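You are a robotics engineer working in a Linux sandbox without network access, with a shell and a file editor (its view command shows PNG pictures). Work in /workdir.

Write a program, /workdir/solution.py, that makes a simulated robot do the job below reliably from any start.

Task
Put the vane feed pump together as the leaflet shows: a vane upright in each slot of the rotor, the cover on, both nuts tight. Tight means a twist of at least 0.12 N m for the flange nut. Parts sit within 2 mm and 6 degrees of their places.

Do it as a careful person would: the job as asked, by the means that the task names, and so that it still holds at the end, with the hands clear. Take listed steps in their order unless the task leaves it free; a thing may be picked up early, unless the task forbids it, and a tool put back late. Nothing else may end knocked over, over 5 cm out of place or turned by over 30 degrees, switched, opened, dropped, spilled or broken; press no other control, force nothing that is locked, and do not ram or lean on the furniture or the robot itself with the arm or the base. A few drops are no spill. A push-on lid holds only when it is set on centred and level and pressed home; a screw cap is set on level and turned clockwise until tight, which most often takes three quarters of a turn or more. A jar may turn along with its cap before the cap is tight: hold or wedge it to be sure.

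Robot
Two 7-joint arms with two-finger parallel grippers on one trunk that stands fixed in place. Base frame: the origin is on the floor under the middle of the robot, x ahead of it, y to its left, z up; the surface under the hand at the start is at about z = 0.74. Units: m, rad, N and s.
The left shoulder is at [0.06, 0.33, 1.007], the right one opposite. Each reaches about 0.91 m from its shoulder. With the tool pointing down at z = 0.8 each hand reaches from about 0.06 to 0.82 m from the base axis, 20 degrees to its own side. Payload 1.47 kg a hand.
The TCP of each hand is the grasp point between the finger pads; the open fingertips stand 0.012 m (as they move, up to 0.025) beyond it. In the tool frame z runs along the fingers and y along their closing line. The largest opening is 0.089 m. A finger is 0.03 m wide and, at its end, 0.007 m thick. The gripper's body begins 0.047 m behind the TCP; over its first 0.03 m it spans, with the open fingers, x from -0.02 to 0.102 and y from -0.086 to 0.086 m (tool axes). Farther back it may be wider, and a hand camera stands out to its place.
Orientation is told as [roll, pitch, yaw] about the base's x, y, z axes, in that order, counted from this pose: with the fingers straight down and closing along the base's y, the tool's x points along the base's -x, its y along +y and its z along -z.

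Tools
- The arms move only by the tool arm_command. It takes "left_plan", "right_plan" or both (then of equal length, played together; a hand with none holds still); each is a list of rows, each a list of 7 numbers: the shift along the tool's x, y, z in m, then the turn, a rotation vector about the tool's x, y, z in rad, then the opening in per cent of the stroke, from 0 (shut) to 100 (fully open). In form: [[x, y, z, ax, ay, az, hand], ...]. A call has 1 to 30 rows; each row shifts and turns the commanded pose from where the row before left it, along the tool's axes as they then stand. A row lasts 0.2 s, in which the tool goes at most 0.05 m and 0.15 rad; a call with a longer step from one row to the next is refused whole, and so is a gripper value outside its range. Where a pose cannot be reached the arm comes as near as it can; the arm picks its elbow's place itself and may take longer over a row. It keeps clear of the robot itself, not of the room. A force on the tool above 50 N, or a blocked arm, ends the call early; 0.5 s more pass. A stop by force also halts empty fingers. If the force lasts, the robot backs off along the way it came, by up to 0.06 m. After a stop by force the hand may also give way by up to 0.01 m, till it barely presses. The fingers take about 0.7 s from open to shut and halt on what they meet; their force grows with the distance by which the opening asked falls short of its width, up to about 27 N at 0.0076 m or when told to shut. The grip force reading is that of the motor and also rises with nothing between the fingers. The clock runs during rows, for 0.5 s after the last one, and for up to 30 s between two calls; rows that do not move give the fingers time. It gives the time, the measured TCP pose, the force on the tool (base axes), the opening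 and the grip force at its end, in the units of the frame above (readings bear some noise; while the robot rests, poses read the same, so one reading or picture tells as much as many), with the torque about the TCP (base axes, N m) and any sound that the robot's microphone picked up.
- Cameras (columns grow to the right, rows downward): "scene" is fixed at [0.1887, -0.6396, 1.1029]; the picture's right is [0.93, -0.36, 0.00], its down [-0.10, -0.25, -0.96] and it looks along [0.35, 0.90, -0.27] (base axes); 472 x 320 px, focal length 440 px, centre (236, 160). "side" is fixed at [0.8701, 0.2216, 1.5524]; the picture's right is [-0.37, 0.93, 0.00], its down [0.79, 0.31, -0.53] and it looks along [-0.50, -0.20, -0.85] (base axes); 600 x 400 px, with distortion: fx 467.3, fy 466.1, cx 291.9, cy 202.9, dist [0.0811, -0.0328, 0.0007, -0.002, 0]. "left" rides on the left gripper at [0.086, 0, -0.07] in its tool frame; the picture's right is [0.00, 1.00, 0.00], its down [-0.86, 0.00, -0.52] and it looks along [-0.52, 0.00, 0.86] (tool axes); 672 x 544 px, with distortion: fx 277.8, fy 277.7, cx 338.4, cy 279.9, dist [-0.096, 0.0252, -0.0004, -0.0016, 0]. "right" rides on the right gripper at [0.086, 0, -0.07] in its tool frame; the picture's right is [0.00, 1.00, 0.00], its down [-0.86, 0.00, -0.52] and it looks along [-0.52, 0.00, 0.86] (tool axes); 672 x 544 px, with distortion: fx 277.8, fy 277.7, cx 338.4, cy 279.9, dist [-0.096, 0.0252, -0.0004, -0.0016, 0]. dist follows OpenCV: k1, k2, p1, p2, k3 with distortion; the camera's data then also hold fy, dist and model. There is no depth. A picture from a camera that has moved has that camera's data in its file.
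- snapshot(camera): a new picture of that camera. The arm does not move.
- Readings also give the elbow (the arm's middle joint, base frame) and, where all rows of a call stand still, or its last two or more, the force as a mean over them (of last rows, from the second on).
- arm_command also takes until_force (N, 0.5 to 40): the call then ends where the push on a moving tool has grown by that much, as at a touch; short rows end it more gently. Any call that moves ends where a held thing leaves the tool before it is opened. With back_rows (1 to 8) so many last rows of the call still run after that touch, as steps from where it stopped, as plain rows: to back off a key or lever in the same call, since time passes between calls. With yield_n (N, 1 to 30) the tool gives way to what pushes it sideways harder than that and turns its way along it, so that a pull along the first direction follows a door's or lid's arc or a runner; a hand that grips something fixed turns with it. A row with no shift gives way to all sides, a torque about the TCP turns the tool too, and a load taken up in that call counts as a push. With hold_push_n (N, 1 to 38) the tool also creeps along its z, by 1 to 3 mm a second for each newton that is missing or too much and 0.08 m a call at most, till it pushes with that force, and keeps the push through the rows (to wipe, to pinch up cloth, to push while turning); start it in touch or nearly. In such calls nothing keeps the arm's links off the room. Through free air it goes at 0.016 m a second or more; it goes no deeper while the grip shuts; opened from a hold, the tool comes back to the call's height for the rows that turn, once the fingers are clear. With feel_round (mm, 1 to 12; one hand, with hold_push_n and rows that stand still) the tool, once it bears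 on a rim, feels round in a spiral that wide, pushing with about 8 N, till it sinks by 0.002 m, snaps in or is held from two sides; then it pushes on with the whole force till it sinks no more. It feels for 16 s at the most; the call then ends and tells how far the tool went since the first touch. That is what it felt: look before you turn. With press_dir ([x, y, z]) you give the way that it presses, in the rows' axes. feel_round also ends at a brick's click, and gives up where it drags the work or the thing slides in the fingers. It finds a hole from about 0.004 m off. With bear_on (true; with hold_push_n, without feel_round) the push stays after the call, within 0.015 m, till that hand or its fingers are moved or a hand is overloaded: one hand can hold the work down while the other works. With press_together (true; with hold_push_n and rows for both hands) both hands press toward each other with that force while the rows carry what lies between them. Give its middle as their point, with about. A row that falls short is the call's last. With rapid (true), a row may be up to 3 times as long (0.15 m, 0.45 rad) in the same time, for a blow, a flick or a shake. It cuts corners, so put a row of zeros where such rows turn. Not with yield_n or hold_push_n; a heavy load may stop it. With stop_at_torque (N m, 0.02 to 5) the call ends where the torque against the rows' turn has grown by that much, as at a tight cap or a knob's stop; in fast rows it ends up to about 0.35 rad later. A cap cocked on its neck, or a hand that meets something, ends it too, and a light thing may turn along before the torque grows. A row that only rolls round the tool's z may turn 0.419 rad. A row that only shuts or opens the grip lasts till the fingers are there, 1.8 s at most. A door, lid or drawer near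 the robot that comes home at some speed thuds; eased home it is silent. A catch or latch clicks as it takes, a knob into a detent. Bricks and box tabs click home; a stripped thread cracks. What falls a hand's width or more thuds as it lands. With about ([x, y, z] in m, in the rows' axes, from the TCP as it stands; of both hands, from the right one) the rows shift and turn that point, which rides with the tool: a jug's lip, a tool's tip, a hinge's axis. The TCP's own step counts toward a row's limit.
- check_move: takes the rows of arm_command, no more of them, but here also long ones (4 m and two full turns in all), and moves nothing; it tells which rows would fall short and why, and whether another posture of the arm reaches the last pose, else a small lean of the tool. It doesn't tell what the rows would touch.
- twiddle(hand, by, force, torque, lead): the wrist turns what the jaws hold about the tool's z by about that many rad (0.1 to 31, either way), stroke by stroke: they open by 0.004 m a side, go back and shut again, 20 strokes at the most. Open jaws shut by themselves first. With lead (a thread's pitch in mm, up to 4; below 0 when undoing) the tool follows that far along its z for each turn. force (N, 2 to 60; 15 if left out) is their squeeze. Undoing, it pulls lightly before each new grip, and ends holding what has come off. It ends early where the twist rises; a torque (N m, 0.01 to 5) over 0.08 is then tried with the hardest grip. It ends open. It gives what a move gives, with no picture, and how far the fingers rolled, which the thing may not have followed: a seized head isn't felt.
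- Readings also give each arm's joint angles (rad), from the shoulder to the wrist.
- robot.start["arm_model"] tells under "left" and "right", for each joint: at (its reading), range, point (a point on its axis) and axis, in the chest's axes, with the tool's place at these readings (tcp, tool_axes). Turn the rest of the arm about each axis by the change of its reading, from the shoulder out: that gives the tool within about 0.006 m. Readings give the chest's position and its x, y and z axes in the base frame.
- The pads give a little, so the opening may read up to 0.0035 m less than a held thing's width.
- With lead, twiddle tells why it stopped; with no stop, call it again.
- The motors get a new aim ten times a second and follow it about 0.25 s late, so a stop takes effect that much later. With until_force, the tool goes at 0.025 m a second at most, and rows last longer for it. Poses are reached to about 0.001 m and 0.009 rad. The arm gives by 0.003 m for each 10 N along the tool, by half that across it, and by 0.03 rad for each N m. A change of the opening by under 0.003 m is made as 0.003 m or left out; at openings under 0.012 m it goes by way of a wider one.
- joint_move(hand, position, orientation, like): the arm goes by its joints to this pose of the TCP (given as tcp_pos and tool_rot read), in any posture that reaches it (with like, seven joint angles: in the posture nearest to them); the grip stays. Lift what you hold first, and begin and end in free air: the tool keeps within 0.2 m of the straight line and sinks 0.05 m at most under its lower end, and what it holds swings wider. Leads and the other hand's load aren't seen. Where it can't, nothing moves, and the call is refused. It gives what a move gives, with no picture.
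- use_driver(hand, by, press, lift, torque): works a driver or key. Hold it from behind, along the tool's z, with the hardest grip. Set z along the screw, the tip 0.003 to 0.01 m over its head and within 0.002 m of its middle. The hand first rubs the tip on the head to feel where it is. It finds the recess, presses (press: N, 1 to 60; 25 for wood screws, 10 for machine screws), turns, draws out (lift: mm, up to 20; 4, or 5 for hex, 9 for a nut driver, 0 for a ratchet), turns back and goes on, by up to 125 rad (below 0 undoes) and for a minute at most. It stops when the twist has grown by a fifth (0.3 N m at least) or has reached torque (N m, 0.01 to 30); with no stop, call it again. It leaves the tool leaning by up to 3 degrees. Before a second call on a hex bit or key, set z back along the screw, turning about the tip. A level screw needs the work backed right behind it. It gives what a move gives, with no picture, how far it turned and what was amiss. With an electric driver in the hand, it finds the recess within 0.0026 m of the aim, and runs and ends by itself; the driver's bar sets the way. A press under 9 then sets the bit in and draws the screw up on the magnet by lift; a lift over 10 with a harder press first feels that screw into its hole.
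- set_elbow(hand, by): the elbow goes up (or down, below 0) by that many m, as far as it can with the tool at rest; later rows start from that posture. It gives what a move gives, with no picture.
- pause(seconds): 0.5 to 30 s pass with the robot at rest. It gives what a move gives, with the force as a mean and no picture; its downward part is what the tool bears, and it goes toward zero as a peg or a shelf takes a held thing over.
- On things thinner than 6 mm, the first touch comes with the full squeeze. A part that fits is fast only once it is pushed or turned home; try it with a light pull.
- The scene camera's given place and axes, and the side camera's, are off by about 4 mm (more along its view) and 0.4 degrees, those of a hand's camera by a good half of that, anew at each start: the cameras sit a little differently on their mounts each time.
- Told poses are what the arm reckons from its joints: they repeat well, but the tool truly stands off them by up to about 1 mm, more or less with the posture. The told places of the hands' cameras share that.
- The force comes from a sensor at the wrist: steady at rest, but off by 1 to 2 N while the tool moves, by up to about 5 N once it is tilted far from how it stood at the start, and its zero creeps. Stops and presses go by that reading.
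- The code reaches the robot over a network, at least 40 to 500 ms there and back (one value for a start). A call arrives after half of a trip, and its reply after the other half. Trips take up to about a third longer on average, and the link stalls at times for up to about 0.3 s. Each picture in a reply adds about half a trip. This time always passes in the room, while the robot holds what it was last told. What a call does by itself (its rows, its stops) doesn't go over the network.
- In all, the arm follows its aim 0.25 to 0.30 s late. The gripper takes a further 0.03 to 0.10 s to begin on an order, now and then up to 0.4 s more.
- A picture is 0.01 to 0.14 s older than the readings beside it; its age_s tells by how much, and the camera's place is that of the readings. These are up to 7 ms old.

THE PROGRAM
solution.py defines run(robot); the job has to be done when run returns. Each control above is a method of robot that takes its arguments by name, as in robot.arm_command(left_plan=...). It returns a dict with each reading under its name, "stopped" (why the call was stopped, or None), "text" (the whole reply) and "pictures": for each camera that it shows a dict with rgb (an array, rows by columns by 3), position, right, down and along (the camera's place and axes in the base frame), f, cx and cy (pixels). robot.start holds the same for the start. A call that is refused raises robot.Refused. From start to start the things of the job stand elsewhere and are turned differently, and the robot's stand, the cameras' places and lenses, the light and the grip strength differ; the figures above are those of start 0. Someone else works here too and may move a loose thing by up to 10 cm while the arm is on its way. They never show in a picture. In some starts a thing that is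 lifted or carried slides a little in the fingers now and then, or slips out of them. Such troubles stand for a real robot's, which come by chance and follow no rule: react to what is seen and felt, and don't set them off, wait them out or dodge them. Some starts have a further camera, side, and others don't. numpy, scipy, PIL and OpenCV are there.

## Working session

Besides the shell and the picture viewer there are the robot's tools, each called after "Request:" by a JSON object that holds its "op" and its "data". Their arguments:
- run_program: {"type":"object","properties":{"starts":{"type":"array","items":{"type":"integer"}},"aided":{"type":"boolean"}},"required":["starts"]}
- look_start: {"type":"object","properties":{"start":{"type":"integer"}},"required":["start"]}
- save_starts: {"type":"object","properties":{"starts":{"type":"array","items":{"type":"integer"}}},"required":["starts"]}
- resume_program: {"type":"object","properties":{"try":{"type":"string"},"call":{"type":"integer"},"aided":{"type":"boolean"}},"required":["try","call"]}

Start 0 reads:
clock: 0.0
left_tcp_pos: [0.4248, 0.2552, 1.1126]
left_tool_rot: [0.0, 0.0, 0.002]
left_wrist_force: [0.0, 0.0, 0.0]
left_moment: [0.0, 0.0, 0.0]
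left_width: 0.0888
left_finger_force: 0.0
left_joint angles: [0.981, -0.438, -0.592, 1.962, -0.239, 1.552, -2.702]
left_elbow: [0.0371, 0.417, 1.291]
right_tcp_pos: [0.4906, -0.1072, 1.018]
right_tool_rot: [0.0, 0.0, 0.0]
right_wrist_force: [0.0, 0.0, 0.0]
right_moment: [0.0, 0.0, 0.0]
right_width: 0.0888
right_finger_force: 0.2
right_joint angles: [0.394, 0.023, 0.086, 1.866, -0.002, 1.253, -2.662]
right_elbow: [0.113, -0.303, 1.299]
chest position: [-0.0, -0.0001, 1.0069]
chest axes: [[1.0, 0.0004, 0.0], [-0.0004, 1.0, 0.0], [0.0, 0.0, 1.0]]
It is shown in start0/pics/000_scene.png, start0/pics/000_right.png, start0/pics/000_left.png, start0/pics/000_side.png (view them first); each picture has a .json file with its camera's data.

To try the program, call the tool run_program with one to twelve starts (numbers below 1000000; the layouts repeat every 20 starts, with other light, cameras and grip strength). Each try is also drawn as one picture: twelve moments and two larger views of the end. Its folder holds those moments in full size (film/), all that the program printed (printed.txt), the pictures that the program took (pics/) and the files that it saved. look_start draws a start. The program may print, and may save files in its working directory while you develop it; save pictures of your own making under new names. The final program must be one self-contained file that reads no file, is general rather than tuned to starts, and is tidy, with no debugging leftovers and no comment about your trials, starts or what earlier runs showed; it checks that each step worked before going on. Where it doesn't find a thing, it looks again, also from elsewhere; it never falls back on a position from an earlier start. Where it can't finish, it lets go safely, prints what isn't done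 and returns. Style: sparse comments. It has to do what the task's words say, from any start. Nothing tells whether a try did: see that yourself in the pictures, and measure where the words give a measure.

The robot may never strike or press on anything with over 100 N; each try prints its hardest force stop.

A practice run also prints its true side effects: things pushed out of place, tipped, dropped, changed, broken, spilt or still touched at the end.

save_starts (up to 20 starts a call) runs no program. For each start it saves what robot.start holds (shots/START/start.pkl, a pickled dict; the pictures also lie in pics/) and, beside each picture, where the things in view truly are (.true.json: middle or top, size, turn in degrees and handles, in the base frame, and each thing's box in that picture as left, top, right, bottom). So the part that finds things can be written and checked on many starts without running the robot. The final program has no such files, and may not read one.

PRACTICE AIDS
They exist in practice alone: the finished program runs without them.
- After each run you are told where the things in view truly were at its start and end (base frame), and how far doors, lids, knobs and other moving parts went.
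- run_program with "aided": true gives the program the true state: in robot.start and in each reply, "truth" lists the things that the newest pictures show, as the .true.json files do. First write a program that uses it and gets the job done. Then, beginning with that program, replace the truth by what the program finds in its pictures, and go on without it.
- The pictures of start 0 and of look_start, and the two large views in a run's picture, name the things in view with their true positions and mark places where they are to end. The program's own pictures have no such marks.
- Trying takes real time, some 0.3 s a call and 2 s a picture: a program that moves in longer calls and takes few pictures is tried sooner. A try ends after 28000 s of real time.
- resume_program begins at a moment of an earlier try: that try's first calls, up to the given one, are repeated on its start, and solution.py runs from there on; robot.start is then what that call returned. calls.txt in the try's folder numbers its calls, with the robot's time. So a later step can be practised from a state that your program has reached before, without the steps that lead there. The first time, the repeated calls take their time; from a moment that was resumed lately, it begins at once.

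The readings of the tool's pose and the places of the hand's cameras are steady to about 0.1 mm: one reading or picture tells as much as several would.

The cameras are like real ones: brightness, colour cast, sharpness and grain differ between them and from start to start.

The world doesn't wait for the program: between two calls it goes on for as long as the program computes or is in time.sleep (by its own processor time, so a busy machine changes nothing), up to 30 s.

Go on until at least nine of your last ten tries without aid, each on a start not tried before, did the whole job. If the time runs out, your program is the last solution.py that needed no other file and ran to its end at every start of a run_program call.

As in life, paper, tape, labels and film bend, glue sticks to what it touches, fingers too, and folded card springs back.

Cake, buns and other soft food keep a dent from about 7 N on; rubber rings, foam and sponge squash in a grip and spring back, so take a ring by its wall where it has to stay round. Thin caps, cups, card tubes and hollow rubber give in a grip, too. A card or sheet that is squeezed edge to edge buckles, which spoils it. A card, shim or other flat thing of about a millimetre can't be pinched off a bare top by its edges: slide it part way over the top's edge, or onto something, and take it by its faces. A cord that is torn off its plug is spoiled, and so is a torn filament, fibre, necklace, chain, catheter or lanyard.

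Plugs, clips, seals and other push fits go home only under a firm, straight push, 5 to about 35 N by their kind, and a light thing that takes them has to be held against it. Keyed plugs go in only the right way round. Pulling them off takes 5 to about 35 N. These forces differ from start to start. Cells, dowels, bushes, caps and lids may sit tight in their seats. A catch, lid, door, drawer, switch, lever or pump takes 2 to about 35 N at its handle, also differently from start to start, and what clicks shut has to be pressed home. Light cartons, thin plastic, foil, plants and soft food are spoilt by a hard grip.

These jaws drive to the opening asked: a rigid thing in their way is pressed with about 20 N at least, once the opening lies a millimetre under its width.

```bash
cd /workdir; ls -laR . | head -50; cat start0/pics/*.json | head -200; nproc; free -g; python3 -V
```

```text
.:
total 16
drwxr-xr-x  4 agent agent 4096 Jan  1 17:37 .
drwxr-xr-x 22 root  root  4096 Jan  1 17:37 ..
drwxr-xr-x  2 agent agent 4096 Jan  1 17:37 pics
drwxr-xr-x  3 agent agent 4096 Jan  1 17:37 start0

./pics:
total 8
drwxr-xr-x 2 agent agent 4096 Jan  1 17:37 .
drwxr-xr-x 4 agent agent 4096 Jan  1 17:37 ..

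./start0:
total 12
drwxr-xr-x 3 agent agent 4096 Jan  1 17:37 .
drwxr-xr-x 4 agent agent 4096 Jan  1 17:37 ..
drwxr-xr-x 2 agent agent 4096 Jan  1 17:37 pics

./start0/pics:
total 1716
drwxr-xr-x 2 agent agent   4096 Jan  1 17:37 .
drwxr-xr-x 3 agent agent   4096 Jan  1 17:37 ..
-rw-r--r-- 1 agent agent    275 Jan  1  1970 000_left.json
-rw-r--r-- 1 agent agent 564438 Jan  1  1970 000_left.png
-rw-r--r-- 1 agent agent    277 Jan  1  1970 000_right.json
-rw-r--r-- 1 agent agent 483694 Jan  1  1970 000_right.png
-rw-r--r-- 1 agent agent    199 Jan  1  1970 000_scene.json
-rw-r--r-- 1 agent agent 272441 Jan  1  1970 000_scene.png
-rw-r--r-- 1 agent agent    275 Jan  1  1970 000_side.json
-rw-r--r-- 1 agent agent 403081 Jan  1  1970 000_side.png
{"position": [0.3397, 0.2538, 1.1819], "right": [-0.0014, 1.0, -0.0005], "down": [0.8562, 0.0014, 0.5167], "along": [0.5167, 0.0003, -0.8562], "f": 277.8, "cx": 338.4, "cy": 279.9, "fy": 277.7, "dist": [-0.096, 0.0252, -0.0004, -0.0016, 0], "model": "radial", "age_s": 0.108}{"position": [0.4049, -0.1073, 1.0882], "right": [-0.0002, 1.0, -0.0012], "down": [0.8565, 0.0009, 0.5162], "along": [0.5162, -0.0009, -0.8565], "f": 277.8, "cx": 338.4, "cy": 279.9, "fy": 277.7, "dist": [-0.096, 0.0252, -0.0004, -0.0016, 0], "model": "radial", "age_s": 0.091}{"position": [0.1887, -0.6396, 1.1029], "right": [0.9334, -0.3588, 0.0], "down": [-0.0977, -0.2541, -0.9622], "along": [0.3453, 0.8981, -0.2723], "f": 439.6, "cx": 236.0, "cy": 160.0, "age_s": 0.093}{"position": [0.8701, 0.2216, 1.5524], "right": [-0.3696, 0.9292, 0.0], "down": [0.7857, 0.3126, -0.5338], "along": [-0.496, -0.1973, -0.8456], "f": 467.3, "cx": 291.9, "cy": 202.9, "fy": 466.1, "dist": [0.0811, -0.0328, 0.0007, -0.002, 0], "model": "radial", "age_s": 0.106}2
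               total        used        free      shared  buff/cache   available
Mem:               3           0           3           0           0           3
Swap:              0           0           0
Python 3.13.15
```

View /workdir/start0/pics/000_scene.png

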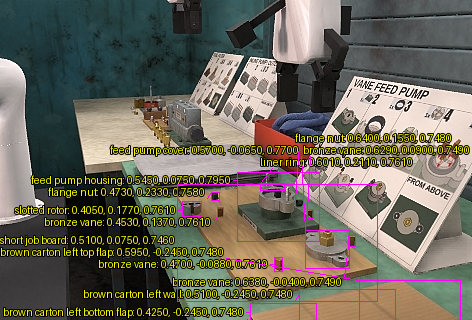

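View /workdir/start0/pics/000_right.png

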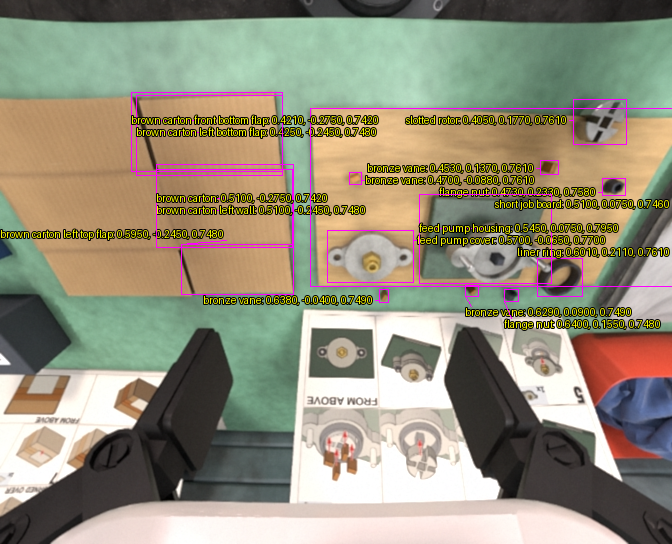

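View /workdir/start0/pics/000_left.png

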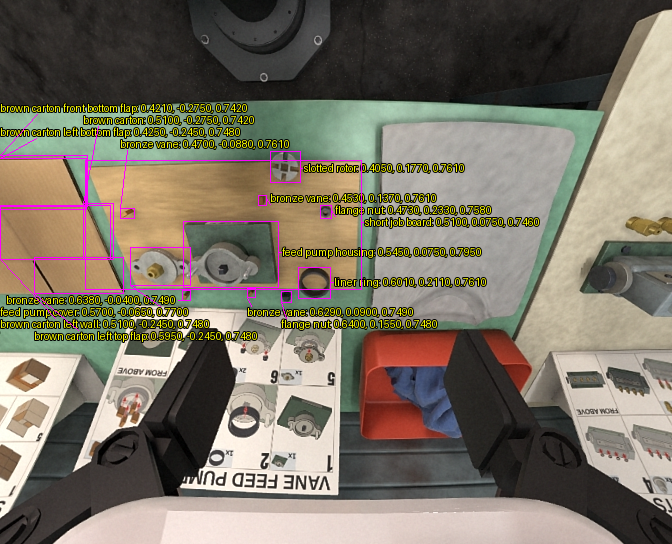

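View /workdir/start0/pics/000_side.png

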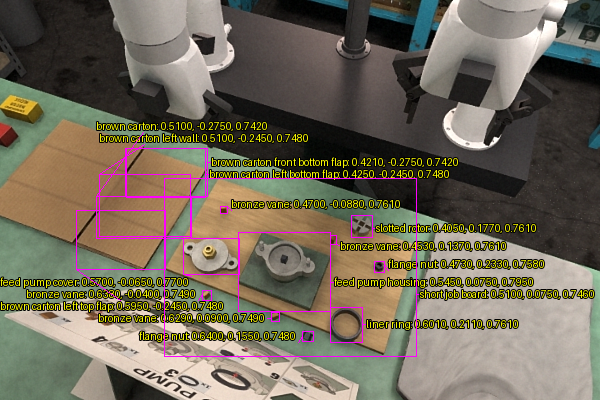

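Request:
{"op": "save_starts", "data": {"starts": [0,1,2,3,4,5,6,7,8,9,10,11,12,13,14,15,16,17,18,19]}}

```text
shots/0: start.pkl, pics/000_scene.true.json, pics/000_right.true.json, pics/000_left.true.json, pics/000_side.true.json
shots/1: start.pkl, pics/000_scene.true.json, pics/000_right.true.json, pics/000_left.true.json, pics/000_side.true.json
shots/2: start.pkl, pics/000_scene.true.json, pics/000_right.true.json, pics/000_left.true.json, pics/000_side.true.json
shots/3: start.pkl, pics/000_scene.true.json, pics/000_right.true.json, pics/000_left.true.json, pics/000_side.true.json
shots/4: start.pkl, pics/000_scene.true.json, pics/000_right.true.json, pics/000_left.true.json, pics/000_side.true.json
shots/5: start.pkl, pics/000_scene.true.json, pics/000_right.true.json, pics/000_left.true.json, pics/000_side.true.json
shots/6: start.pkl, pics/000_scene.true.json, pics/000_right.true.json, pics/000_left.true.json, pics/000_side.true.json
shots/7: start.pkl, pics/000_scene.true.json, pics/000_right.true.json, pics/000_left.true.json, pics/000_side.true.json
shots/8: start.pkl, pics/000_scene.true.json, pics/000_right.true.json, pics/000_left.true.json, pics/000_side.true.json
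shots/9: start.pkl, pics/000_scene.true.json, pics/000_right.true.json, pics/000_left.true.json, pics/000_side.true.json
shots/10: start.pkl, pics/000_scene.true.json, pics/000_right.true.json, pics/000_left.true.json, pics/000_side.true.json
shots/11: start.pkl, pics/000_scene.true.json, pics/000_right.true.json, pics/000_left.true.json, pics/000_side.true.json
shots/12: start.pkl, pics/000_scene.true.json, pics/000_right.true.json, pics/000_left.true.json, pics/000_side.true.json
shots/13: start.pkl, pics/000_scene.true.json, pics/000_right.true.json, pics/000_left.true.json, pics/000_side.true.json
shots/14: start.pkl, pics/000_scene.true.json, pics/000_right.true.json, pics/000_left.true.json, pics/000_side.true.json
shots/15: start.pkl, pics/000_scene.true.json, pics/000_right.true.json, pics/000_left.true.json, pics/000_side.true.json
shots/16: start.pkl, pics/000_scene.true.json, pics/000_right.true.json, pics/000_left.true.json, pics/000_side.true.json
shots/17: start.pkl, pics/000_scene.true.json, pics/000_right.true.json, pics/000_left.true.json, pics/000_side.true.json
shots/18: start.pkl, pics/000_scene.true.json, pics/000_right.true.json, pics/000_left.true.json, pics/000_side.true.json
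shots/19: start.pkl, pics/000_scene.true.json, pics/000_right.true.json, pics/000_left.true.json, pics/000_side.true.json
```

```bash
cd /workdir; ls -R shots | head -40; python3 -c "
import cv2, scipy, numpy, PIL; print(cv2.__version__, scipy.__version__, numpy.__version__, PIL.__version__)"; pip list 2>/dev/null; which gcc g++ cc
```

```text
shots:
0
1
10
11
12
13
14
15
16
17
18
19
2
3
4
5
6
7
8
9

shots/0:
pics
start.pkl

shots/0/pics:
000_left.json
000_left.png
000_left.true.json
000_right.json
000_right.png
000_right.true.json
000_scene.json
000_scene.png
000_scene.true.json
000_side.json
000_side.png
000_side.true.json

4.12.0 1.16.1 2.3.5 12.3.0which: no gcc in (/usr/local/sbin:/usr/local/bin:/usr/sbin:/usr/bin:/sbin:/bin)
which: no g++ in (/usr/local/sbin:/usr/local/bin:/usr/sbin:/usr/bin:/sbin:/bin)
which: no cc in (/usr/local/sbin:/usr/local/bin:/usr/sbin:/usr/bin:/sbin:/bin)
```

```bash
cd /workdir; cat shots/0/pics/000_right.true.json | python3 -m json.tool --compact | head -c 6000; echo; python3 -c "
import pickle
s=pickle.load(open('shots/0/start.pkl','rb'))
for k,v in s.items():
    if k=='pictures':
        for c,p in v.items(): print(c,{a:(b if a!='rgb' else b.shape) for a,b in p.items()})
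    else: print(k,repr(v))
"
```

```text
{"time_s":0.0,"things":[{"name":"liner ring","centre":[0.601,0.211,0.761],"size":[0.054,0.054,0.018],"yaw":-92.0,"tilt":0,"foot_top_z":[0.752,0.77],"box":[537,258,582,296]},{"name":"slotted rotor","centre":[0.405,0.177,0.761],"size":[0.039,0.039,0.018],"yaw":170.0,"tilt":0,"foot_top_z":[0.752,0.77],"box":[573,99,626,144]},{"name":"bronze vane","centre":[0.453,0.137,0.761],"size":[0.011,0.006,0.018],"yaw":174.0,"tilt":0,"foot_top_z":[0.752,0.77],"box":[540,160,558,174]},{"name":"bronze vane","centre":[0.638,-0.04,0.749],"size":[0.011,0.006,0.018],"yaw":155.0,"tilt":0,"foot_top_z":[0.74,0.758],"box":[379,289,388,302]},{"name":"bronze vane","centre":[0.629,0.09,0.749],"size":[0.011,0.006,0.018],"yaw":136.0,"tilt":0,"foot_top_z":[0.74,0.758],"box":[465,285,478,296]},{"name":"bronze vane","centre":[0.47,-0.088,0.761],"size":[0.011,0.006,0.018],"yaw":-66.0,"tilt":0,"foot_top_z":[0.752,0.77],"box":[349,172,361,184]},{"name":"feed pump cover","centre":[0.57,-0.065,0.77],"size":[0.111,0.068,0.037],"yaw":-90.0,"tilt":0,"foot_top_z":[0.752,0.789],"box":[327,230,413,282]},{"name":"flange nut","centre":[0.64,0.155,0.748],"size":[0.018,0.018,0.012],"yaw":91.0,"tilt":99,"foot_top_z":[0.735,0.761],"box":[504,289,518,301]},{"name":"flange nut","centre":[0.473,0.233,0.758],"size":[0.018,0.018,0.012],"yaw":35.0,"tilt":0,"foot_top_z":[0.752,0.764],"box":[602,178,625,195]},{"name":"brown carton left wall","centre":[0.51,-0.245,0.748],"moves":"turns","axis":[-1.0,0.0,0.0],"pivot":[0.51,-0.32,0.749],"now":2.0,"shut_open":[90.0,0.0],"box":[156,169,292,247]},{"name":"brown carton left bottom flap","centre":[0.425,-0.245,0.748],"handles":[[0.395,-0.269,0.749]],"moves":"turns","axis":[0.0,-1.0,0.03],"pivot":[0.463,-0.245,0.748],"now":0.0,"shut_open":[90.0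,0.0],"box":[136,95,282,175]},{"name":"feed pump housing","centre":[0.545,0.075,0.795],"size":[0.14,0.11,0.086],"yaw":-90.0,"tilt":0,"foot_top_z":[0.752,0.838],"box":[419,194,551,283]},{"name":"brown carton left top flap","centre":[0.595,-0.245,0.748],"handles":[[0.625,-0.245,0.748]],"moves":"turns","axis":[0.0,1.0,-0.03],"pivot":[0.557,-0.245,0.748],"now":0.0,"shut_open":[90.0,0.0],"box":[181,244,293,294]},{"name":"brown carton","centre":[0.51,-0.275,0.742],"size":[0.21,0.101,0.004],"yaw":-90.0,"tilt":0,"foot_top_z":[0.74,0.743],"box":[156,164,293,247]},{"name":"short job board","centre":[0.51,0.075,0.746],"size":[0.42,0.22,0.012],"yaw":-90.0,"tilt":0,"foot_top_z":[0.74,0.752],"box":[310,108,685,286]},{"name":"brown carton front bottom flap","centre":[0.421,-0.275,0.742],"handles":[[0.391,-0.241,0.742]],"moves":"turns","axis":[0.0,1.0,0.0],"pivot":[0.459,-0.275,0.742],"now":0.0,"shut_open":[90.0,0.0],"box":[131,92,282,171]}]}

stopped None
text 'clock: 0.0\nleft_tcp_pos: [0.4248, 0.2552, 1.1126]\nleft_tool_rot: [0.0, 0.0, 0.002]\nleft_wrist_force: [0.0, 0.0, 0.0]\nleft_moment: [0.0, 0.0, 0.0]\nleft_width: 0.0888\nleft_finger_force: 0.0\nleft_joint angles: [0.981, -0.438, -0.592, 1.962, -0.239, 1.552, -2.702]\nleft_elbow: [0.0371, 0.417, 1.291]\nright_tcp_pos: [0.4906, -0.1072, 1.018]\nright_tool_rot: [0.0, 0.0, 0.0]\nright_wrist_force: [0.0, 0.0, 0.0]\nright_moment: [0.0, 0.0, 0.0]\nright_width: 0.0888\nright_finger_force: 0.2\nright_joint angles: [0.394, 0.023, 0.086, 1.866, -0.002, 1.253, -2.662]\nright_elbow: [0.113, -0.303, 1.299]\nchest position: [-0.0, -0.0001, 1.0069]\nchest axes: [[1.0, 0.0004, 0.0], [-0.0004, 1.0, 0.0], [0.0, 0.0, 1.0]]'
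clock 0.0
left_tcp_pos [0.4248, 0.2552, 1.1126]
left_tool_rot [0.0, 0.0, 0.002]
left_wrist_force [0.0, 0.0, 0.0]
left_moment [0.0, 0.0, 0.0]
left_width 0.0888
left_finger_force 0.0
left_joint angles [0.981, -0.438, -0.592, 1.962, -0.239, 1.552, -2.702]
left_elbow [0.0371, 0.417, 1.291]
right_tcp_pos [0.4906, -0.1072, 1.018]
right_tool_rot [0.0, 0.0, 0.0]
right_wrist_force [0.0, 0.0, 0.0]
right_moment [0.0, 0.0, 0.0]
right_width 0.0888
right_finger_force 0.2
right_joint angles [0.394, 0.023, 0.086, 1.866, -0.002, 1.253, -2.662]
right_elbow [0.113, -0.303, 1.299]
chest position [-0.0, -0.0001, 1.0069]
chest axes [[1.0, 0.0004, 0.0], [-0.0004, 1.0, 0.0], [0.0, 0.0, 1.0]]
scene {'position': array([ 0.1887, -0.6396,  1.1029]), 'right': array([ 0.9334, -0.3588,  0.    ]), 'down': array([-0.0977, -0.2541, -0.9622]), 'along': array([ 0.3453,  0.8981, -0.2723]), 'f': 439.6, 'cx': 236.0, 'cy': 160.0, 'age_s': 0.093, 'rgb': (320, 472, 3)}
right {'position': array([ 0.4049, -0.1073,  1.0882]), 'right': array([-2.0e-04,  1.0e+00, -1.2e-03]), 'down': array([0.8565, 0.0009, 0.5162]), 'along': array([ 0.5162, -0.0009, -0.8565]), 'f': 277.8, 'cx': 338.4, 'cy': 279.9, 'fy': 277.7, 'dist': array([-0.096 ,  0.0252, -0.0004, -0.0016,  0.    ]), 'model': 'radial', 'age_s': 0.091, 'rgb': (544, 672, 3)}
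left {'position': array([0.3397, 0.2538, 1.1819]), 'right': array([-1.4e-03,  1.0e+00, -5.0e-04]), 'down': array([0.8562, 0.0014, 0.5167]), 'along': array([ 5.167e-01,  3.000e-04, -8.562e-01]), 'f': 277.8, 'cx': 338.4, 'cy': 279.9, 'fy': 277.7, 'dist': array([-0.096 ,  0.0252, -0.0004, -0.0016,  0.    ]), 'model': 'radial', 'age_s': 0.108, 'rgb': (544, 672, 3)}
side {'position': array([0.8701, 0.2216, 1.5524]), 'right': array([-0.3696,  0.9292,  0.    ]), 'down': array([ 0.7857,  0.3126, -0.5338]), 'along': array([-0.496 , -0.1973, -0.8456]), 'f': 467.3, 'cx': 291.9, 'cy': 202.9, 'fy': 466.1, 'dist': array([ 0.0811, -0.0328,  0.0007, -0.002 ,  0.    ]), 'model': 'radial', 'age_s': 0.106, 'rgb': (400, 600, 3)}
arm_model {'left': {'at': [0.98105, -0.43755, -0.59184, 1.96123, -0.23859, 1.55125, -2.70212], 'range': [[-3.05433, 3.05433], [-2.02458, 2.05949], [-3.05433, 3.05433], [-0.05236, 3.15905], [-3.05433, 3.05433], [-1.65806, 3.10669], [-3.05433, 3.05433]], 'point': [[0.06, 0.33, 0.0], [0.06, 0.33, 0.0], [-0.009, 0.4332, 0.2654], [0.0372, 0.4167, 0.2839], [0.3563, 0.2871, 0.3525], [0.3563, 0.2871, 0.3525], [0.4251, 0.2548, 0.2555]], 'axis': [[0.0, 0.0, -1.0], [0.8311, 0.5562, 0.0], [0.2357, -0.3521, -0.9058], [0.4087, 0.8815, -0.2364], [-0.9051, 0.4248, 0.0195], [0.4249, 0.9052, -0.0001], [0.0001, 0.0001, 1.0]], 'slides': [False, False, False, False, False, False, False], 'tcp': [0.4251, 0.2548, 0.1057], 'tool_axes': [[-1.0, -0.0007, 0.0001], [-0.0007, 1.0, -0.0001], [-0.0001, -0.0001, -1.0]]}, 'right': {'at': [0.39357, 0.02339, 0.085, 1.86611, -0.00244, 1.25315, -2.6618], 'range': [[-3.05433, 3.05433], [-2.02458, 2.05949], [-3.05433, 3.05433], [-0.05236, 3.15905], [-3.05433, 3.05433], [-1.65806, 3.10669], [-3.05433, 3.05433]], 'point': [[0.06, -0.33, 0.0], [0.06, -0.33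, 0.0], [0.0663, -0.3274, 0.2929], [0.1129, -0.3032, 0.2917], [0.4232, -0.1422, 0.258], [0.4232, -0.1422, 0.258], [0.4906, -0.1072, 0.1609]], 'axis': [[0.0, 0.0, 1.0], [-0.3835, 0.9235, 0.0], [0.0217, 0.009, 0.9997], [-0.4605, 0.8877, 0.002], [0.8427, 0.4378, -0.3132], [-0.4611, 0.8873, -0.0003], [-0.0006, -0.0007, -1.0]], 'slides': [False, False, False, False, False, False, False], 'tcp': [0.4905, -0.1073, 0.0111], 'tool_axes': [[-1.0, 0.0005, 0.0006], [0.0005, 1.0, -0.0007], [-0.0006, -0.0007, -1.0]]}}
```

```bash
cd /workdir; python3 -c "
import pickle,json,glob
for i in range(20):
    s=pickle.load(open(f'shots/{i}/start.pkl','rb'))
    print('==',i,list(s['pictures']),s['left_tcp_pos'],s['left_tool_rot'],s['right_tcp_pos'],s['right_tool_rot'],s['chest position'] if 'chest position' in s else '')
    seen={}
    for f in glob.glob(f'shots/{i}/pics/*.true.json'):
        d=json.load(open(f))
        L=d if isinstance(d,list) else d.get('things',d)
        for t in L:
            t=dict(t); t.pop('box',None)
            seen[json.dumps(t)]=1
    for k in sorted(seen):
        if 'carton' not in k: print('  ',k)
" | head -150
```

```text
== 0 ['scene', 'right', 'left', 'side'] [0.4248, 0.2552, 1.1126] [0.0, 0.0, 0.002] [0.4906, -0.1072, 1.018] [0.0, 0.0, 0.0] [-0.0, -0.0001, 1.0069]
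   {"name": "bronze vane", "centre": [0.453, 0.137, 0.761], "size": [0.011, 0.006, 0.018], "yaw": 174.0, "tilt": 0, "foot_top_z": [0.752, 0.77]}
   {"name": "bronze vane", "centre": [0.47, -0.088, 0.761], "size": [0.011, 0.006, 0.018], "yaw": -66.0, "tilt": 0, "foot_top_z": [0.752, 0.77]}
   {"name": "bronze vane", "centre": [0.629, 0.09, 0.749], "size": [0.011, 0.006, 0.018], "yaw": 136.0, "tilt": 0, "foot_top_z": [0.74, 0.758]}
   {"name": "bronze vane", "centre": [0.638, -0.04, 0.749], "size": [0.011, 0.006, 0.018], "yaw": 155.0, "tilt": 0, "foot_top_z": [0.74, 0.758]}
   {"name": "feed pump cover", "centre": [0.57, -0.065, 0.77], "size": [0.111, 0.068, 0.037], "yaw": -90.0, "tilt": 0, "foot_top_z": [0.752, 0.789]}
   {"name": "feed pump housing", "centre": [0.545, 0.075, 0.795], "size": [0.14, 0.11, 0.086], "yaw": -90.0, "tilt": 0, "foot_top_z": [0.752, 0.838]}
   {"name": "flange nut", "centre": [0.473, 0.233, 0.758], "size": [0.018, 0.018, 0.012], "yaw": 35.0, "tilt": 0, "foot_top_z": [0.752, 0.764]}
   {"name": "flange nut", "centre": [0.64, 0.155, 0.748], "size": [0.018, 0.018, 0.012], "yaw": 91.0, "tilt": 99, "foot_top_z": [0.735, 0.761]}
   {"name": "liner ring", "centre": [0.601, 0.211, 0.761], "size": [0.054, 0.054, 0.018], "yaw": -92.0, "tilt": 0, "foot_top_z": [0.752, 0.77]}
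   {"name": "short job board", "centre": [0.51, 0.075, 0.746], "size": [0.42, 0.22, 0.012], "yaw": -90.0, "tilt": 0, "foot_top_z": [0.74, 0.752]}
   {"name": "slotted rotor", "centre": [0.405, 0.177, 0.761], "size": [0.039, 0.039, 0.018], "yaw": 170.0, "tilt": 0, "foot_top_z": [0.752, 0.77]}
== 1 ['scene', 'right', 'left', 'side'] [0.4269, 0.1788, 1.0037] [0.0, 0.0, 0.0] [0.4388, -0.1475, 1.009] [-0.002, 0.0, 0.0] [0.0, 0.0, 1.0068]
   {"name": "bronze vane", "centre": [0.393, -0.006, 0.761], "size": [0.011, 0.006, 0.018], "yaw": 29.0, "tilt": 0, "foot_top_z": [0.752, 0.77]}
   {"name": "bronze vane", "centre": [0.448, -0.159, 0.761], "size": [0.011, 0.006, 0.018], "yaw": -136.0, "tilt": 0, "foot_top_z": [0.752, 0.77]}
   {"name": "bronze vane", "centre": [0.47, 0.127, 0.761], "size": [0.011, 0.006, 0.018], "yaw": 161.0, "tilt": 0, "foot_top_z": [0.752, 0.77]}
   {"name": "bronze vane", "centre": [0.544, -0.124, 0.761], "size": [0.011, 0.006, 0.018], "yaw": -77.0, "tilt": 0, "foot_top_z": [0.752, 0.77]}
   {"name": "feed pump cover", "centre": [0.531, -0.21, 0.77], "size": [0.111, 0.068, 0.037], "yaw": 22.0, "tilt": 0, "foot_top_z": [0.752, 0.789]}
   {"name": "feed pump housing", "centre": [0.495, -0.025, 0.795], "size": [0.14, 0.11, 0.086], "yaw": -90.0, "tilt": 0, "foot_top_z": [0.752, 0.838]}
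   {"name": "flange nut", "centre": [0.46, 0.077, 0.758], "size": [0.018, 0.018, 0.012], "yaw": 162.0, "tilt": 0, "foot_top_z": [0.752, 0.764]}
   {"name": "flange nut", "centre": [0.589, 0.023, 0.748], "size": [0.018, 0.018, 0.012], "yaw": -95.0, "tilt": 95, "foot_top_z": [0.736, 0.76]}
   {"name": "folded grey t-shirt", "centre": [0.473, 0.351, 0.769], "size": [0.286, 0.372, 0.02], "yaw": -89.0, "tilt": 0, "foot_top_z": [0.76, 0.779]}
   {"name": "folded grey t-shirt", "centre": [0.491, 0.356, 0.749], "size": [0.286, 0.372, 0.02], "yaw": -91.0, "tilt": 0, "foot_top_z": [0.736, 0.762]}
   {"name": "liner ring", "centre": [0.531, 0.116, 0.761], "size": [0.054, 0.054, 0.018], "yaw": -77.0, "tilt": 0, "foot_top_z": [0.752, 0.77]}
   {"name": "short job board", "centre": [0.46, -0.025, 0.746], "size": [0.42, 0.22, 0.012], "yaw": -90.0, "tilt": 0, "foot_top_z": [0.74, 0.752]}
   {"name": "slotted rotor", "centre": [0.36, -0.137, 0.761], "size": [0.039, 0.039, 0.018], "yaw": 63.0, "tilt": 0, "foot_top_z": [0.752, 0.77]}
== 2 ['scene', 'right', 'left', 'side'] [0.4265, 0.1801, 1.0564] [0.0, -0.002, 0.0] [0.4317, -0.1644, 1.0254] [0.002, 0.0, 0.002] [-0.0001, -0.0001, 1.0069]
   {"name": "bronze vane", "centre": [0.333, 0.037, 0.749], "size": [0.011, 0.006, 0.018], "yaw": -95.0, "tilt": 0, "foot_top_z": [0.74, 0.758]}
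   {"name": "bronze vane", "centre": [0.342, -0.025, 0.749], "size": [0.011, 0.006, 0.018], "yaw": -169.0, "tilt": 0, "foot_top_z": [0.74, 0.758]}
   {"name": "bronze vane", "centre": [0.372, 0.111, 0.761], "size": [0.011, 0.006, 0.018], "yaw": 125.0, "tilt": 0, "foot_top_z": [0.752, 0.77]}
   {"name": "bronze vane", "centre": [0.394, -0.234, 0.761], "size": [0.011, 0.006, 0.018], "yaw": -134.0, "tilt": 0, "foot_top_z": [0.752, 0.77]}
   {"name": "feed pump cover", "centre": [0.528, -0.21, 0.77], "size": [0.111, 0.068, 0.037], "yaw": -177.0, "tilt": 0, "foot_top_z": [0.752, 0.789]}
   {"name": "feed pump housing", "centre": [0.495, -0.025, 0.795], "size": [0.14, 0.11, 0.086], "yaw": -90.0, "tilt": 0, "foot_top_z": [0.752, 0.838]}
   {"name": "flange nut", "centre": [0.356, 0.16, 0.758], "size": [0.018, 0.018, 0.012], "yaw": -3.0, "tilt": 0, "foot_top_z": [0.752, 0.764]}
   {"name": "flange nut", "centre": [0.477, 0.13, 0.758], "size": [0.018, 0.018, 0.012], "yaw": 52.0, "tilt": 0, "foot_top_z": [0.752, 0.764]}
   {"name": "folded grey t-shirt", "centre": [0.473, 0.351, 0.769], "size": [0.286, 0.372, 0.02], "yaw": -89.0, "tilt": 0, "foot_top_z": [0.76, 0.779]}
   {"name": "liner ring", "centre": [0.562, 0.132, 0.761], "size": [0.054, 0.054, 0.018], "yaw": 123.0, "tilt": 0, "foot_top_z": [0.752, 0.77]}
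   {"name": "short job board", "centre": [0.46, -0.025, 0.746], "size": [0.42, 0.22, 0.012], "yaw": -90.0, "tilt": 0, "foot_top_z": [0.74, 0.752]}
   {"name": "slotted rotor", "centre": [0.385, 0.063, 0.761], "size": [0.039, 0.039, 0.018], "yaw": -138.0, "tilt": 0, "foot_top_z": [0.752, 0.77]}
== 3 ['scene', 'right', 'left', 'side'] [0.4458, 0.1234, 1.0584] [0.0, 0.0, 0.0] [0.4235, -0.188, 1.0653] [0.001, -0.002, -0.002] [0.0, 0.0, 1.007]
   {"name": "bronze vane", "centre": [0.338, -0.262, 0.749], "size": [0.011, 0.006, 0.018], "yaw": -43.0, "tilt": 0, "foot_top_z": [0.74, 0.758]}
   {"name": "bronze vane", "centre": [0.383, 0.111, 0.761], "size": [0.011, 0.006, 0.018], "yaw": -6.0, "tilt": 0, "foot_top_z": [0.752, 0.77]}
   {"name": "bronze vane", "centre": [0.396, 0.019, 0.761], "size": [0.011, 0.006, 0.018], "yaw": -73.0, "tilt": 0, "foot_top_z": [0.752, 0.77]}
   {"name": "bronze vane", "centre": [0.527, 0.069, 0.761], "size": [0.011, 0.006, 0.018], "yaw": 157.0, "tilt": 0, "foot_top_z": [0.752, 0.77]}
   {"name": "feed pump cover", "centre": [0.565, -0.234, 0.77], "size": [0.111, 0.068, 0.037], "yaw": -5.0, "tilt": 0, "foot_top_z": [0.752, 0.789]}
   {"name": "feed pump housing", "centre": [0.495, -0.075, 0.795], "size": [0.14, 0.11, 0.086], "yaw": -90.0, "tilt": 0, "foot_top_z": [0.752, 0.838]}
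   {"name": "flange nut", "centre": [0.333, 0.077, 0.746], "size": [0.018, 0.018, 0.012], "yaw": 167.0, "tilt": 0, "foot_top_z": [0.74, 0.752]}
   {"name": "flange nut", "centre": [0.462, 0.043, 0.758], "size": [0.018, 0.018, 0.012], "yaw": 35.0, "tilt": 0, "foot_top_z": [0.752, 0.764]}
   {"name": "folded grey t-shirt", "centre": [0.473, 0.301, 0.769], "size": [0.286, 0.372, 0.02], "yaw": -89.0, "tilt": 0, "foot_top_z": [0.76, 0.779]}
   {"name": "folded grey t-shirt", "centre": [0.491, 0.306, 0.749], "size": [0.286, 0.372, 0.02], "yaw": -91.0, "tilt": 0, "foot_top_z": [0.736, 0.762]}
   {"name": "liner ring", "centre": [0.34, 0.014, 0.758], "size": [0.054, 0.054, 0.018], "yaw": 92.0, "tilt": 21, "foot_top_z": [0.739, 0.777]}
   {"name": "short job board", "centre": [0.46, -0.075, 0.746], "size": [0.42, 0.22, 0.012], "yaw": -90.0, "tilt": 0, "foot_top_z": [0.74, 0.752]}
   {"name": "slotted rotor", "centre": [0.391, -0.053, 0.761], "size": [0.039, 0.039, 0.018], "yaw": -32.0, "tilt": 0, "foot_top_z": [0.752, 0.77]}
== 4 ['scene', 'right', 'left', 'side'] [0.4294, 0.1723, 1.0487] [0.0, 0.0, 0.0] [0.4104, -0.2139, 1.024] [0.003, 0.0, 0.0] [0.0, -0.0001, 1.0069]
   {"name": "bronze vane", "centre": [0.346, -0.128, 0.761], "size": [0.011, 0.006, 0.018], "yaw": 111.0, "tilt": 0, "foot_top_z": [0.752, 0.77]}
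   {"name": "bronze vane", "centre": [0.418, -0.144, 0.761], "size": [0.011, 0.006, 0.018], "yaw": -72.0, "tilt": 0, "foot_top_z": [0.752, 0.77]}
   {"name": "bronze vane", "centre": [0.441, 0.127, 0.761], "size": [0.011, 0.006, 0.018], "yaw": 104.0, "tilt": 0, "foot_top_z": [0.752, 0.77]}
   {"name": "bronze vane", "centre": [0.538, -0.146, 0.749], "size": [0.011, 0.006, 0.018], "yaw": 0.0, "tilt": 0, "foot_top_z": [0.74, 0.758]}
   {"name": "feed pump cover", "centre": [0.47, -0.115, 0.77], "size": [0.111, 0.068, 0.037], "yaw": -90.0, "tilt": 0, "foot_top_z": [0.752, 0.789]}
   {"name": "feed pump housing", "centre": [0.445, 0.025, 0.795], "size": [0.14, 0.11, 0.086], "yaw": -90.0, "tilt": 0, "foot_top_z": [0.752, 0.838]}
   {"name": "flange nut", "centre": [0.344, -0.052, 0.758], "size": [0.018, 0.018, 0.012], "yaw": 101.0, "tilt": 0, "foot_top_z": [0.752, 0.764]}
   {"name": "flange nut", "centre": [0.539, -0.008, 0.746], "size": [0.018, 0.018, 0.012], "yaw": 72.0, "tilt": 0, "foot_top_z": [0.74, 0.752]}
   {"name": "liner ring", "centre": [0.314, 0.082, 0.761], "size": [0.054, 0.054, 0.018], "yaw": -130.0, "tilt": 0, "foot_top_z": [0.752, 0.77]}
   {"name": "slotted rotor", "centre": [0.488, 0.141, 0.761], "size": [0.039, 0.039, 0.018], "yaw": -105.0, "tilt": 0, "foot_top_z": [0.752, 0.77]}
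== 5 ['scene', 'right', 'left', 'side'] [0.3892, 0.0445, 1.056] [0.0, 0.0, 0.0] [0.4779, -0.4043, 1.0265] [0.002, 0.002, 0.0] [-0.0, -0.0002, 1.0071]
   {"name": "bronze vane", "centre": [0.386, -0.1, 0.749], "size": [0.011, 0.006, 0.018], "yaw": 19.0, "tilt": 0, "foot_top_z": [0.74, 0.758]}
   {"name": "bronze vane", "centre": [0.401, -0.28, 0.761], "size": [0.011, 0.006, 0.018], "yaw": -23.0, "tilt": 0, "foot_top_z": [0.752, 0.77]}
   {"name": "bronze vane", "centre": [0.42, -0.133, 0.761], "size": [0.011, 0.006, 0.018], "yaw": -17.0, "tilt": 0, "foot_top_z": [0.752, 0.77]}
   {"name": "bronze vane", "centre": [0.442, 0.007, 0.761], "size": [0.011, 0.006, 0.018], "yaw": -106.0, "tilt": 0, "foot_top_z": [0.752, 0.77]}
   {"name": "feed pump cover", "centre": [0.634, -0.26, 0.767], "size": [0.111, 0.068, 0.037], "yaw": -77.0, "tilt": 16, "foot_top_z": [0.736, 0.798]}
   {"name": "flange nut", "centre": [0.402, -0.204, 0.758], "size": [0.018, 0.018, 0.012], "yaw": 42.0, "tilt": 0, "foot_top_z": [0.752, 0.764]}
   {"name": "flange nut", "centre": [0.464, -0.175, 0.758], "size": [0.018, 0.018, 0.012], "yaw": -76.0, "tilt": 0, "foot_top_z": [0.752, 0.764]}
   {"name": "liner ring", "centre": [0.519, 0.071, 0.761], "size": [0.054, 0.054, 0.018], "yaw": 83.0, "tilt": 0, "foot_top_z": [0.752, 0.77]}
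   {"name": "slotted rotor", "centre": [0.546, -0.208, 0.761], "size": [0.039, 0.039, 0.018], "yaw": 107.0, "tilt": 0, "foot_top_z": [0.752, 0.77]}
== 6 ['scene', 'right', 'left', 'side'] [0.3533, 0.1685, 1.0929] [-0.001, 0.0, 0.002] [0.3766, -0.1079, 1.0772] [0.0, 0.0, 0.0] [-0.0, -0.0001, 1.007]
   {"name": "bronze vane", "centre": [0.487, -0.012, 0.761], "size": [0.011, 0.006, 0.018], "yaw": 73.0, "tilt": 0, "foot_top_z": [0.752, 0.77]}
   {"name": "bronze vane", "centre": [0.641, -0.154, 0.749], "size": [0.011, 0.006, 0.018], "yaw": -143.0, "tilt": 0, "foot_top_z": [0.74, 0.758]}
   {"name": "bronze vane", "centre": [0.666, -0.046, 0.761], "size": [0.011, 0.006, 0.018], "yaw": -91.0, "tilt": 0, "foot_top_z": [0.752, 0.77]}
   {"name": "bronze vane", "centre": [0.688, -0.015, 0.749], "size": [0.011, 0.006, 0.018], "yaw": 101.0, "tilt": 0, "foot_top_z": [0.74, 0.758]}
   {"name": "feed pump cover", "centre": [0.447, -0.131, 0.767], "size": [0.111, 0.068, 0.037], "yaw": -5.0, "tilt": 11, "foot_top_z": [0.736, 0.797]}
   {"name": "feed pump housing", "centre": [0.595, 0.075, 0.795], "size": [0.14, 0.11, 0.086], "yaw": -90.0, "tilt": 0, "foot_top_z": [0.752, 0.838]}
   {"name": "flange nut", "centre": [0.517, 0.07, 0.758], "size": [0.018, 0.018, 0.012], "yaw": 77.0, "tilt": 0, "foot_top_z": [0.752, 0.764]}
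   {"name": "flange nut", "centre": [0.541, 0.252, 0.758], "size": [0.018, 0.018, 0.012], "yaw": -162.0, "tilt": 0, "foot_top_z": [0.752, 0.764]}
   {"name": "liner ring", "centre": [0.479, 0.147, 0.761], "size": [0.054, 0.054, 0.018], "yaw": -154.0, "tilt": 0, "foot_top_z": [0.752, 0.77]}
   {"name": "short job board", "centre": [0.56, 0.075, 0.746], "size": [0.42, 0.22, 0.012], "yaw": -90.0, "tilt": 0, "foot_top_z": [0.74, 0.752]}
   {"name": "slotted rotor", "centre": [0.432, 0.04, 0.755], "size": [0.039, 0.039, 0.018], "yaw": -125.0, "tilt": 20, "foot_top_z": [0.737, 0.772]}
== 7 ['scene', 'right', 'left', 'side'] [0.4164, 0.202, 1.0373] [0.0, 0.0, 0.0] [0.4411, -0.2169, 1.0826] [0.0, 0.0, 0.0] [-0.0, 0.0002, 1.0071]
   {"name": "bronze vane", "centre": [0.386, -0.173, 0.743], "size": [0.011, 0.006, 0.018], "yaw": -104.0, "tilt": 90, "foot_top_z": [0.74, 0.746]}
   {"name": "bronze vane", "centre": [0.439, 0.108, 0.761], "size": [0.011, 0.006, 0.018], "yaw": -131.0, "tilt": 0, "foot_top_z": [0.752, 0.77]}
   {"name": "bronze vane", "centre": [0.443, -0.188, 0.761], "size": [0.011, 0.006, 0.018], "yaw": -51.0, "tilt": 0, "foot_top_z": [0.752, 0.77]}
   {"name": "bronze vane", "centre": [0.51, -0.134, 0.761], "size": [0.011, 0.006, 0.018], "yaw": 32.0, "tilt": 0, "foot_top_z": [0.752, 0.77]}
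   {"name": "feed pump cover", "centre": [0.412, -0.093, 0.77], "size": [0.111, 0.068, 0.037], "yaw": 67.0, "tilt": 0, "foot_top_z": [0.752, 0.789]}
   {"name": "feed pump housing", "centre": [0.545, -0.025, 0.795], "size": [0.14, 0.11, 0.086], "yaw": -90.0, "tilt": 0, "foot_top_z": [0.752, 0.838]}
   {"name": "flange nut", "centre": [0.384, 0.099, 0.746], "size": [0.018, 0.018, 0.012], "yaw": -118.0, "tilt": 0, "foot_top_z": [0.74, 0.752]}
   {"name": "flange nut", "centre": [0.514, -0.193, 0.758], "size": [0.018, 0.018, 0.012], "yaw": 0.0, "tilt": 0, "foot_top_z": [0.752, 0.764]}
   {"name": "folded grey t-shirt", "centre": [0.523, 0.351, 0.769], "size": [0.286, 0.372, 0.02], "yaw": -89.0, "tilt": 0, "foot_top_z": [0.76, 0.779]}
   {"name": "folded grey t-shirt", "centre": [0.541, 0.356, 0.749], "size": [0.286, 0.372, 0.02], "yaw": -91.0, "tilt": 0, "foot_top_z": [0.736, 0.762]}
   {"name": "liner ring", "centre": [0.52, 0.085, 0.761], "size": [0.054, 0.054, 0.018], "yaw": -180.0, "tilt": 0, "foot_top_z": [0.752, 0.77]}
   {"name": "short job board", "centre": [0.51, -0.025, 0.746], "size": [0.42, 0.22, 0.012], "yaw": -90.0, "tilt": 0, "foot_top_z": [0.74, 0.752]}
   {"name": "slotted rotor", "centre": [0.382, 0.045, 0.755], "size": [0.039, 0.039, 0.018], "yaw": 166.0, "tilt": 21, "foot_top_z": [0.738, 0.771]}
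== 8 ['scene', 'right', 'left', 'side'] [0.4447, 0.1289, 1.0165] [0.0, 0.0, 0.002] [0.4106, -0.2747, 1.1128] [0.0, 0.0, 0.0] [0.0, -0.0, 1.0069]
   {"name": "bronze vane", "centre": [0.47, 0.129, 0.761], "size": [0.011, 0.006, 0.018], "yaw": 40.0, "tilt": 0, "foot_top_z": [0.752, 0.77]}
   {"name": "bronze vane", "centre": [0.492, -0.03, 0.761], "size": [0.011, 0.006, 0.018], "yaw": -128.0, "tilt": 0, "foot_top_z": [0.752, 0.77]}
   {"name": "bronze vane", "centre": [0.551, -0.172, 0.761], "size": [0.011, 0.006, 0.018], "yaw": -142.0, "tilt": 0, "foot_top_z": [0.752, 0.77]}
   {"name": "bronze vane", "centre": [0.559, -0.14, 0.761], "size": [0.011, 0.006, 0.018], "yaw": 17.0, "tilt": 0, "foot_top_z": [0.752, 0.77]}
   {"name": "feed pump cover", "centre": [0.671, -0.215, 0.768], "size": [0.111, 0.068, 0.037], "yaw": 99.0, "tilt": 16, "foot_top_z": [0.733, 0.802]}
   {"name": "feed pump housing", "centre": [0.595, -0.025, 0.795], "size": [0.14, 0.11, 0.086], "yaw": -90.0, "tilt": 0, "foot_top_z": [0.752, 0.838]}
   {"name": "flange nut", "centre": [0.432, 0.051, 0.746], "size": [0.018, 0.018, 0.012], "yaw": 147.0, "tilt": 0, "foot_top_z": [0.74, 0.752]}
   {"name": "flange nut", "centre": [0.51, -0.228, 0.758], "size": [0.018, 0.018, 0.012], "yaw": -41.0, "tilt": 0, "foot_top_z": [0.752, 0.764]}
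   {"name": "folded grey t-shirt", "centre": [0.573, 0.351, 0.769], "size": [0.286, 0.372, 0.02], "yaw": -89.0, "tilt": 0, "foot_top_z": [0.76, 0.779]}
   {"name": "folded grey t-shirt", "centre": [0.591, 0.356, 0.749], "size": [0.286, 0.372, 0.02], "yaw": -91.0, "tilt": 0, "foot_top_z": [0.736, 0.762]}
   {"name": "liner ring", "centre": [0.652, 0.115, 0.761], "size": [0.054, 0.054, 0.018], "yaw": -26.0, "tilt": 0, "foot_top_z": [0.752, 0.77]}
   {"name": "short job board", "centre": [0.56, -0.025, 0.746], "size": [0.42, 0.22, 0.012], "yaw": -90.0, "tilt": 0, "foot_top_z": [0.74, 0.752]}
   {"name": "slotted rotor", "centre": [0.546, 0.088, 0.761], "size": [0.039, 0.039, 0.018], "yaw": 153.0, "tilt": 0, "foot_top_z": [0.752, 0.77]}
== 9 ['scene', 'right', 'left', 'side'] [0.3439, 0.1872, 1.1064] [0.0, 0.0, 0.0] [0.447, -0.12, 1.0333] [0.0, 0.0, 0.002] [0.0, -0.0001, 1.0069]
   {"name": "bronze vane", "centre": [0.336, -0.16, 0.749], "size": [0.011, 0.006, 0.018], "yaw": -43.0, "tilt": 0, "foot_top_z": [0.74, 0.758]}
   {"name": "bronze vane", "centre": [0.394, -0.196, 0.746], "size": [0.011, 0.006, 0.018], "yaw": 81.0, "tilt": 90, "foot_top_z": [0.74, 0.751]}
   {"name": "bronze vane", "centre": [0.418, 0.21, 0.761], "size": [0.011, 0.006, 0.018], "yaw": -166.0, "tilt": 0, "foot_top_z": [0.752, 0.77]}
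   {"name": "bronze vane", "centre": [0.59, -0.161, 0.749], "size": [0.011, 0.006, 0.018], "yaw": 79.0, "tilt": 0, "foot_top_z": [0.74, 0.758]}
   {"name": "feed pump cover", "centre": [0.346, -0.016, 0.77], "size": [0.111, 0.068, 0.037], "yaw": -179.0, "tilt": 13, "foot_top_z": [0.74, 0.8]}
   {"name": "feed pump housing", "centre": [0.495, 0.025, 0.795], "size": [0.14, 0.11, 0.086], "yaw": -90.0, "tilt": 0, "foot_top_z": [0.752, 0.838]}
   {"name": "flange nut", "centre": [0.456, 0.167, 0.758], "size": [0.018, 0.018, 0.012], "yaw": -4.0, "tilt": 0, "foot_top_z": [0.752, 0.764]}
   {"name": "flange nut", "centre": [0.588, -0.067, 0.746], "size": [0.018, 0.018, 0.012], "yaw": -91.0, "tilt": 0, "foot_top_z": [0.74, 0.752]}
   {"name": "liner ring", "centre": [0.539, 0.149, 0.761], "size": [0.054, 0.054, 0.018], "yaw": 78.0, "tilt": 0, "foot_top_z": [0.752, 0.77]}
   {"name": "short job board", "centre": [0.46, 0.025, 0.746], "size": [0.42, 0.22, 0.012], "yaw": -90.0, "tilt": 0, "foot_top_z": [0.74, 0.752]}
   {"name": "slotted rotor", "centre": [0.375, 0.108, 0.761], "size": [0.039, 0.039, 0.018], "yaw": -31.0, "tilt": 0, "foot_top_z": [0.752, 0.77]}
== 10 ['scene', 'right', 'left', 'side'] [0.4204, 0.2598, 1.0285] [0.0, 0.0, 0.0] [0.3859, -0.0638, 1.0914] [-0.003, 0.0, 0.004] [-0.0001, -0.0, 1.007]
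   {"name": "bronze vane", "centre": [0.408, -0.062, 0.761], "size": [0.011, 0.006, 0.018], "yaw": -95.0, "tilt": 0, "foot_top_z": [0.752, 0.77]}
   {"name": "bronze vane", "centre": [0.418, 0.069, 0.761], "size": [0.011, 0.006, 0.018], "yaw": 165.0, "tilt": 0, "foot_top_z": [0.752, 0.77]}
   {"name": "bronze vane", "centre": [0.468, 0.183, 0.761], "size": [0.011, 0.006, 0.018], "yaw": 39.0, "tilt": 0, "foot_top_z": [0.752, 0.77]}
   {"name": "bronze vane", "centre": [0.515, 0.264, 0.761], "size": [0.011, 0.006, 0.018], "yaw": 144.0, "tilt": 0, "foot_top_z": [0.752, 0.77]}
   {"name": "feed pump cover", "centre": [0.567, -0.106, 0.77], "size": [0.111, 0.068, 0.037], "yaw": -50.0, "tilt": 0, "foot_top_z": [0.752, 0.789]}
   {"name": "feed pump housing", "centre": [0.495, 0.075, 0.795], "size": [0.14, 0.11, 0.086], "yaw": -90.0, "tilt": 0, "foot_top_z": [0.752, 0.838]}
   {"name": "flange nut", "centre": [0.398, 0.158, 0.758], "size": [0.018, 0.018, 0.012], "yaw": 73.0, "tilt": 0, "foot_top_z": [0.752, 0.764]}
   {"name": "flange nut", "centre": [0.464, 0.24, 0.758], "size": [0.018, 0.018, 0.012], "yaw": -64.0, "tilt": 0, "foot_top_z": [0.752, 0.764]}
   {"name": "folded grey t-shirt", "centre": [0.474, 0.451, 0.769], "size": [0.286, 0.372, 0.02], "yaw": -89.0, "tilt": 0, "foot_top_z": [0.76, 0.779]}
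   {"name": "folded grey t-shirt", "centre": [0.491, 0.456, 0.749], "size": [0.286, 0.372, 0.02], "yaw": -91.0, "tilt": 0, "foot_top_z": [0.736, 0.762]}
   {"name": "liner ring", "centre": [0.526, 0.193, 0.761], "size": [0.054, 0.054, 0.018], "yaw": 14.0, "tilt": 0, "foot_top_z": [0.752, 0.77]}
   {"name": "short job board", "centre": [0.46, 0.075, 0.746], "size": [0.42, 0.22, 0.012], "yaw": -90.0, "tilt": 0, "foot_top_z": [0.74, 0.752]}
   {"name": "slotted rotor", "centre": [0.335, 0.187, 0.755], "size": [0.039, 0.039, 0.018], "yaw": -53.0, "tilt": 23, "foot_top_z": [0.737, 0.774]}
== 11 ['scene', 'right', 'left', 'side'] [0.4231, 0.1881, 1.0166] [0.0, 0.0, 0.002] [0.4338, -0.1618, 1.0316] [0.0, 0.0, 0.0] [-0.0, 0.0, 1.0071]
   {"name": "bronze vane", "centre": [0.281, 0.217, 0.749], "size": [0.011, 0.006, 0.018], "yaw": 164.0, "tilt": 0, "foot_top_z": [0.74, 0.758]}
   {"name": "bronze vane", "centre": [0.288, 0.053, 0.743], "size": [0.011, 0.006, 0.018], "yaw": -91.0, "tilt": 90, "foot_top_z": [0.74, 0.746]}
   {"name": "bronze vane", "centre": [0.359, 0.042, 0.761], "size": [0.011, 0.006, 0.018], "yaw": -87.0, "tilt": 0, "foot_top_z": [0.752, 0.77]}
   {"name": "bronze vane", "centre": [0.52, -0.147, 0.749], "size": [0.011, 0.006, 0.018], "yaw": -159.0, "tilt": 0, "foot_top_z": [0.74, 0.758]}
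   {"name": "feed pump cover", "centre": [0.47, -0.065, 0.77], "size": [0.111, 0.068, 0.037], "yaw": -90.0, "tilt": 0, "foot_top_z": [0.752, 0.789]}
   {"name": "feed pump housing", "centre": [0.445, 0.075, 0.795], "size": [0.14, 0.11, 0.086], "yaw": -90.0, "tilt": 0, "foot_top_z": [0.752, 0.838]}
   {"name": "flange nut", "centre": [0.317, -0.15, 0.746], "size": [0.018, 0.018, 0.012], "yaw": 89.0, "tilt": 0, "foot_top_z": [0.74, 0.752]}
   {"name": "flange nut", "centre": [0.4, 0.18, 0.758], "size": [0.018, 0.018, 0.012], "yaw": 120.0, "tilt": 0, "foot_top_z": [0.752, 0.764]}
   {"name": "liner ring", "centre": [0.489, 0.232, 0.761], "size": [0.054, 0.054, 0.018], "yaw": -143.0, "tilt": 0, "foot_top_z": [0.752, 0.77]}Traceback (most recent call last):
  File "<string>", line 14, in <module>
    if 'carton' not in k: print('  ',k)
                          ~~~~~^^^^^^^^
BrokenPipeError: [Errno 32] Broken pipe
```

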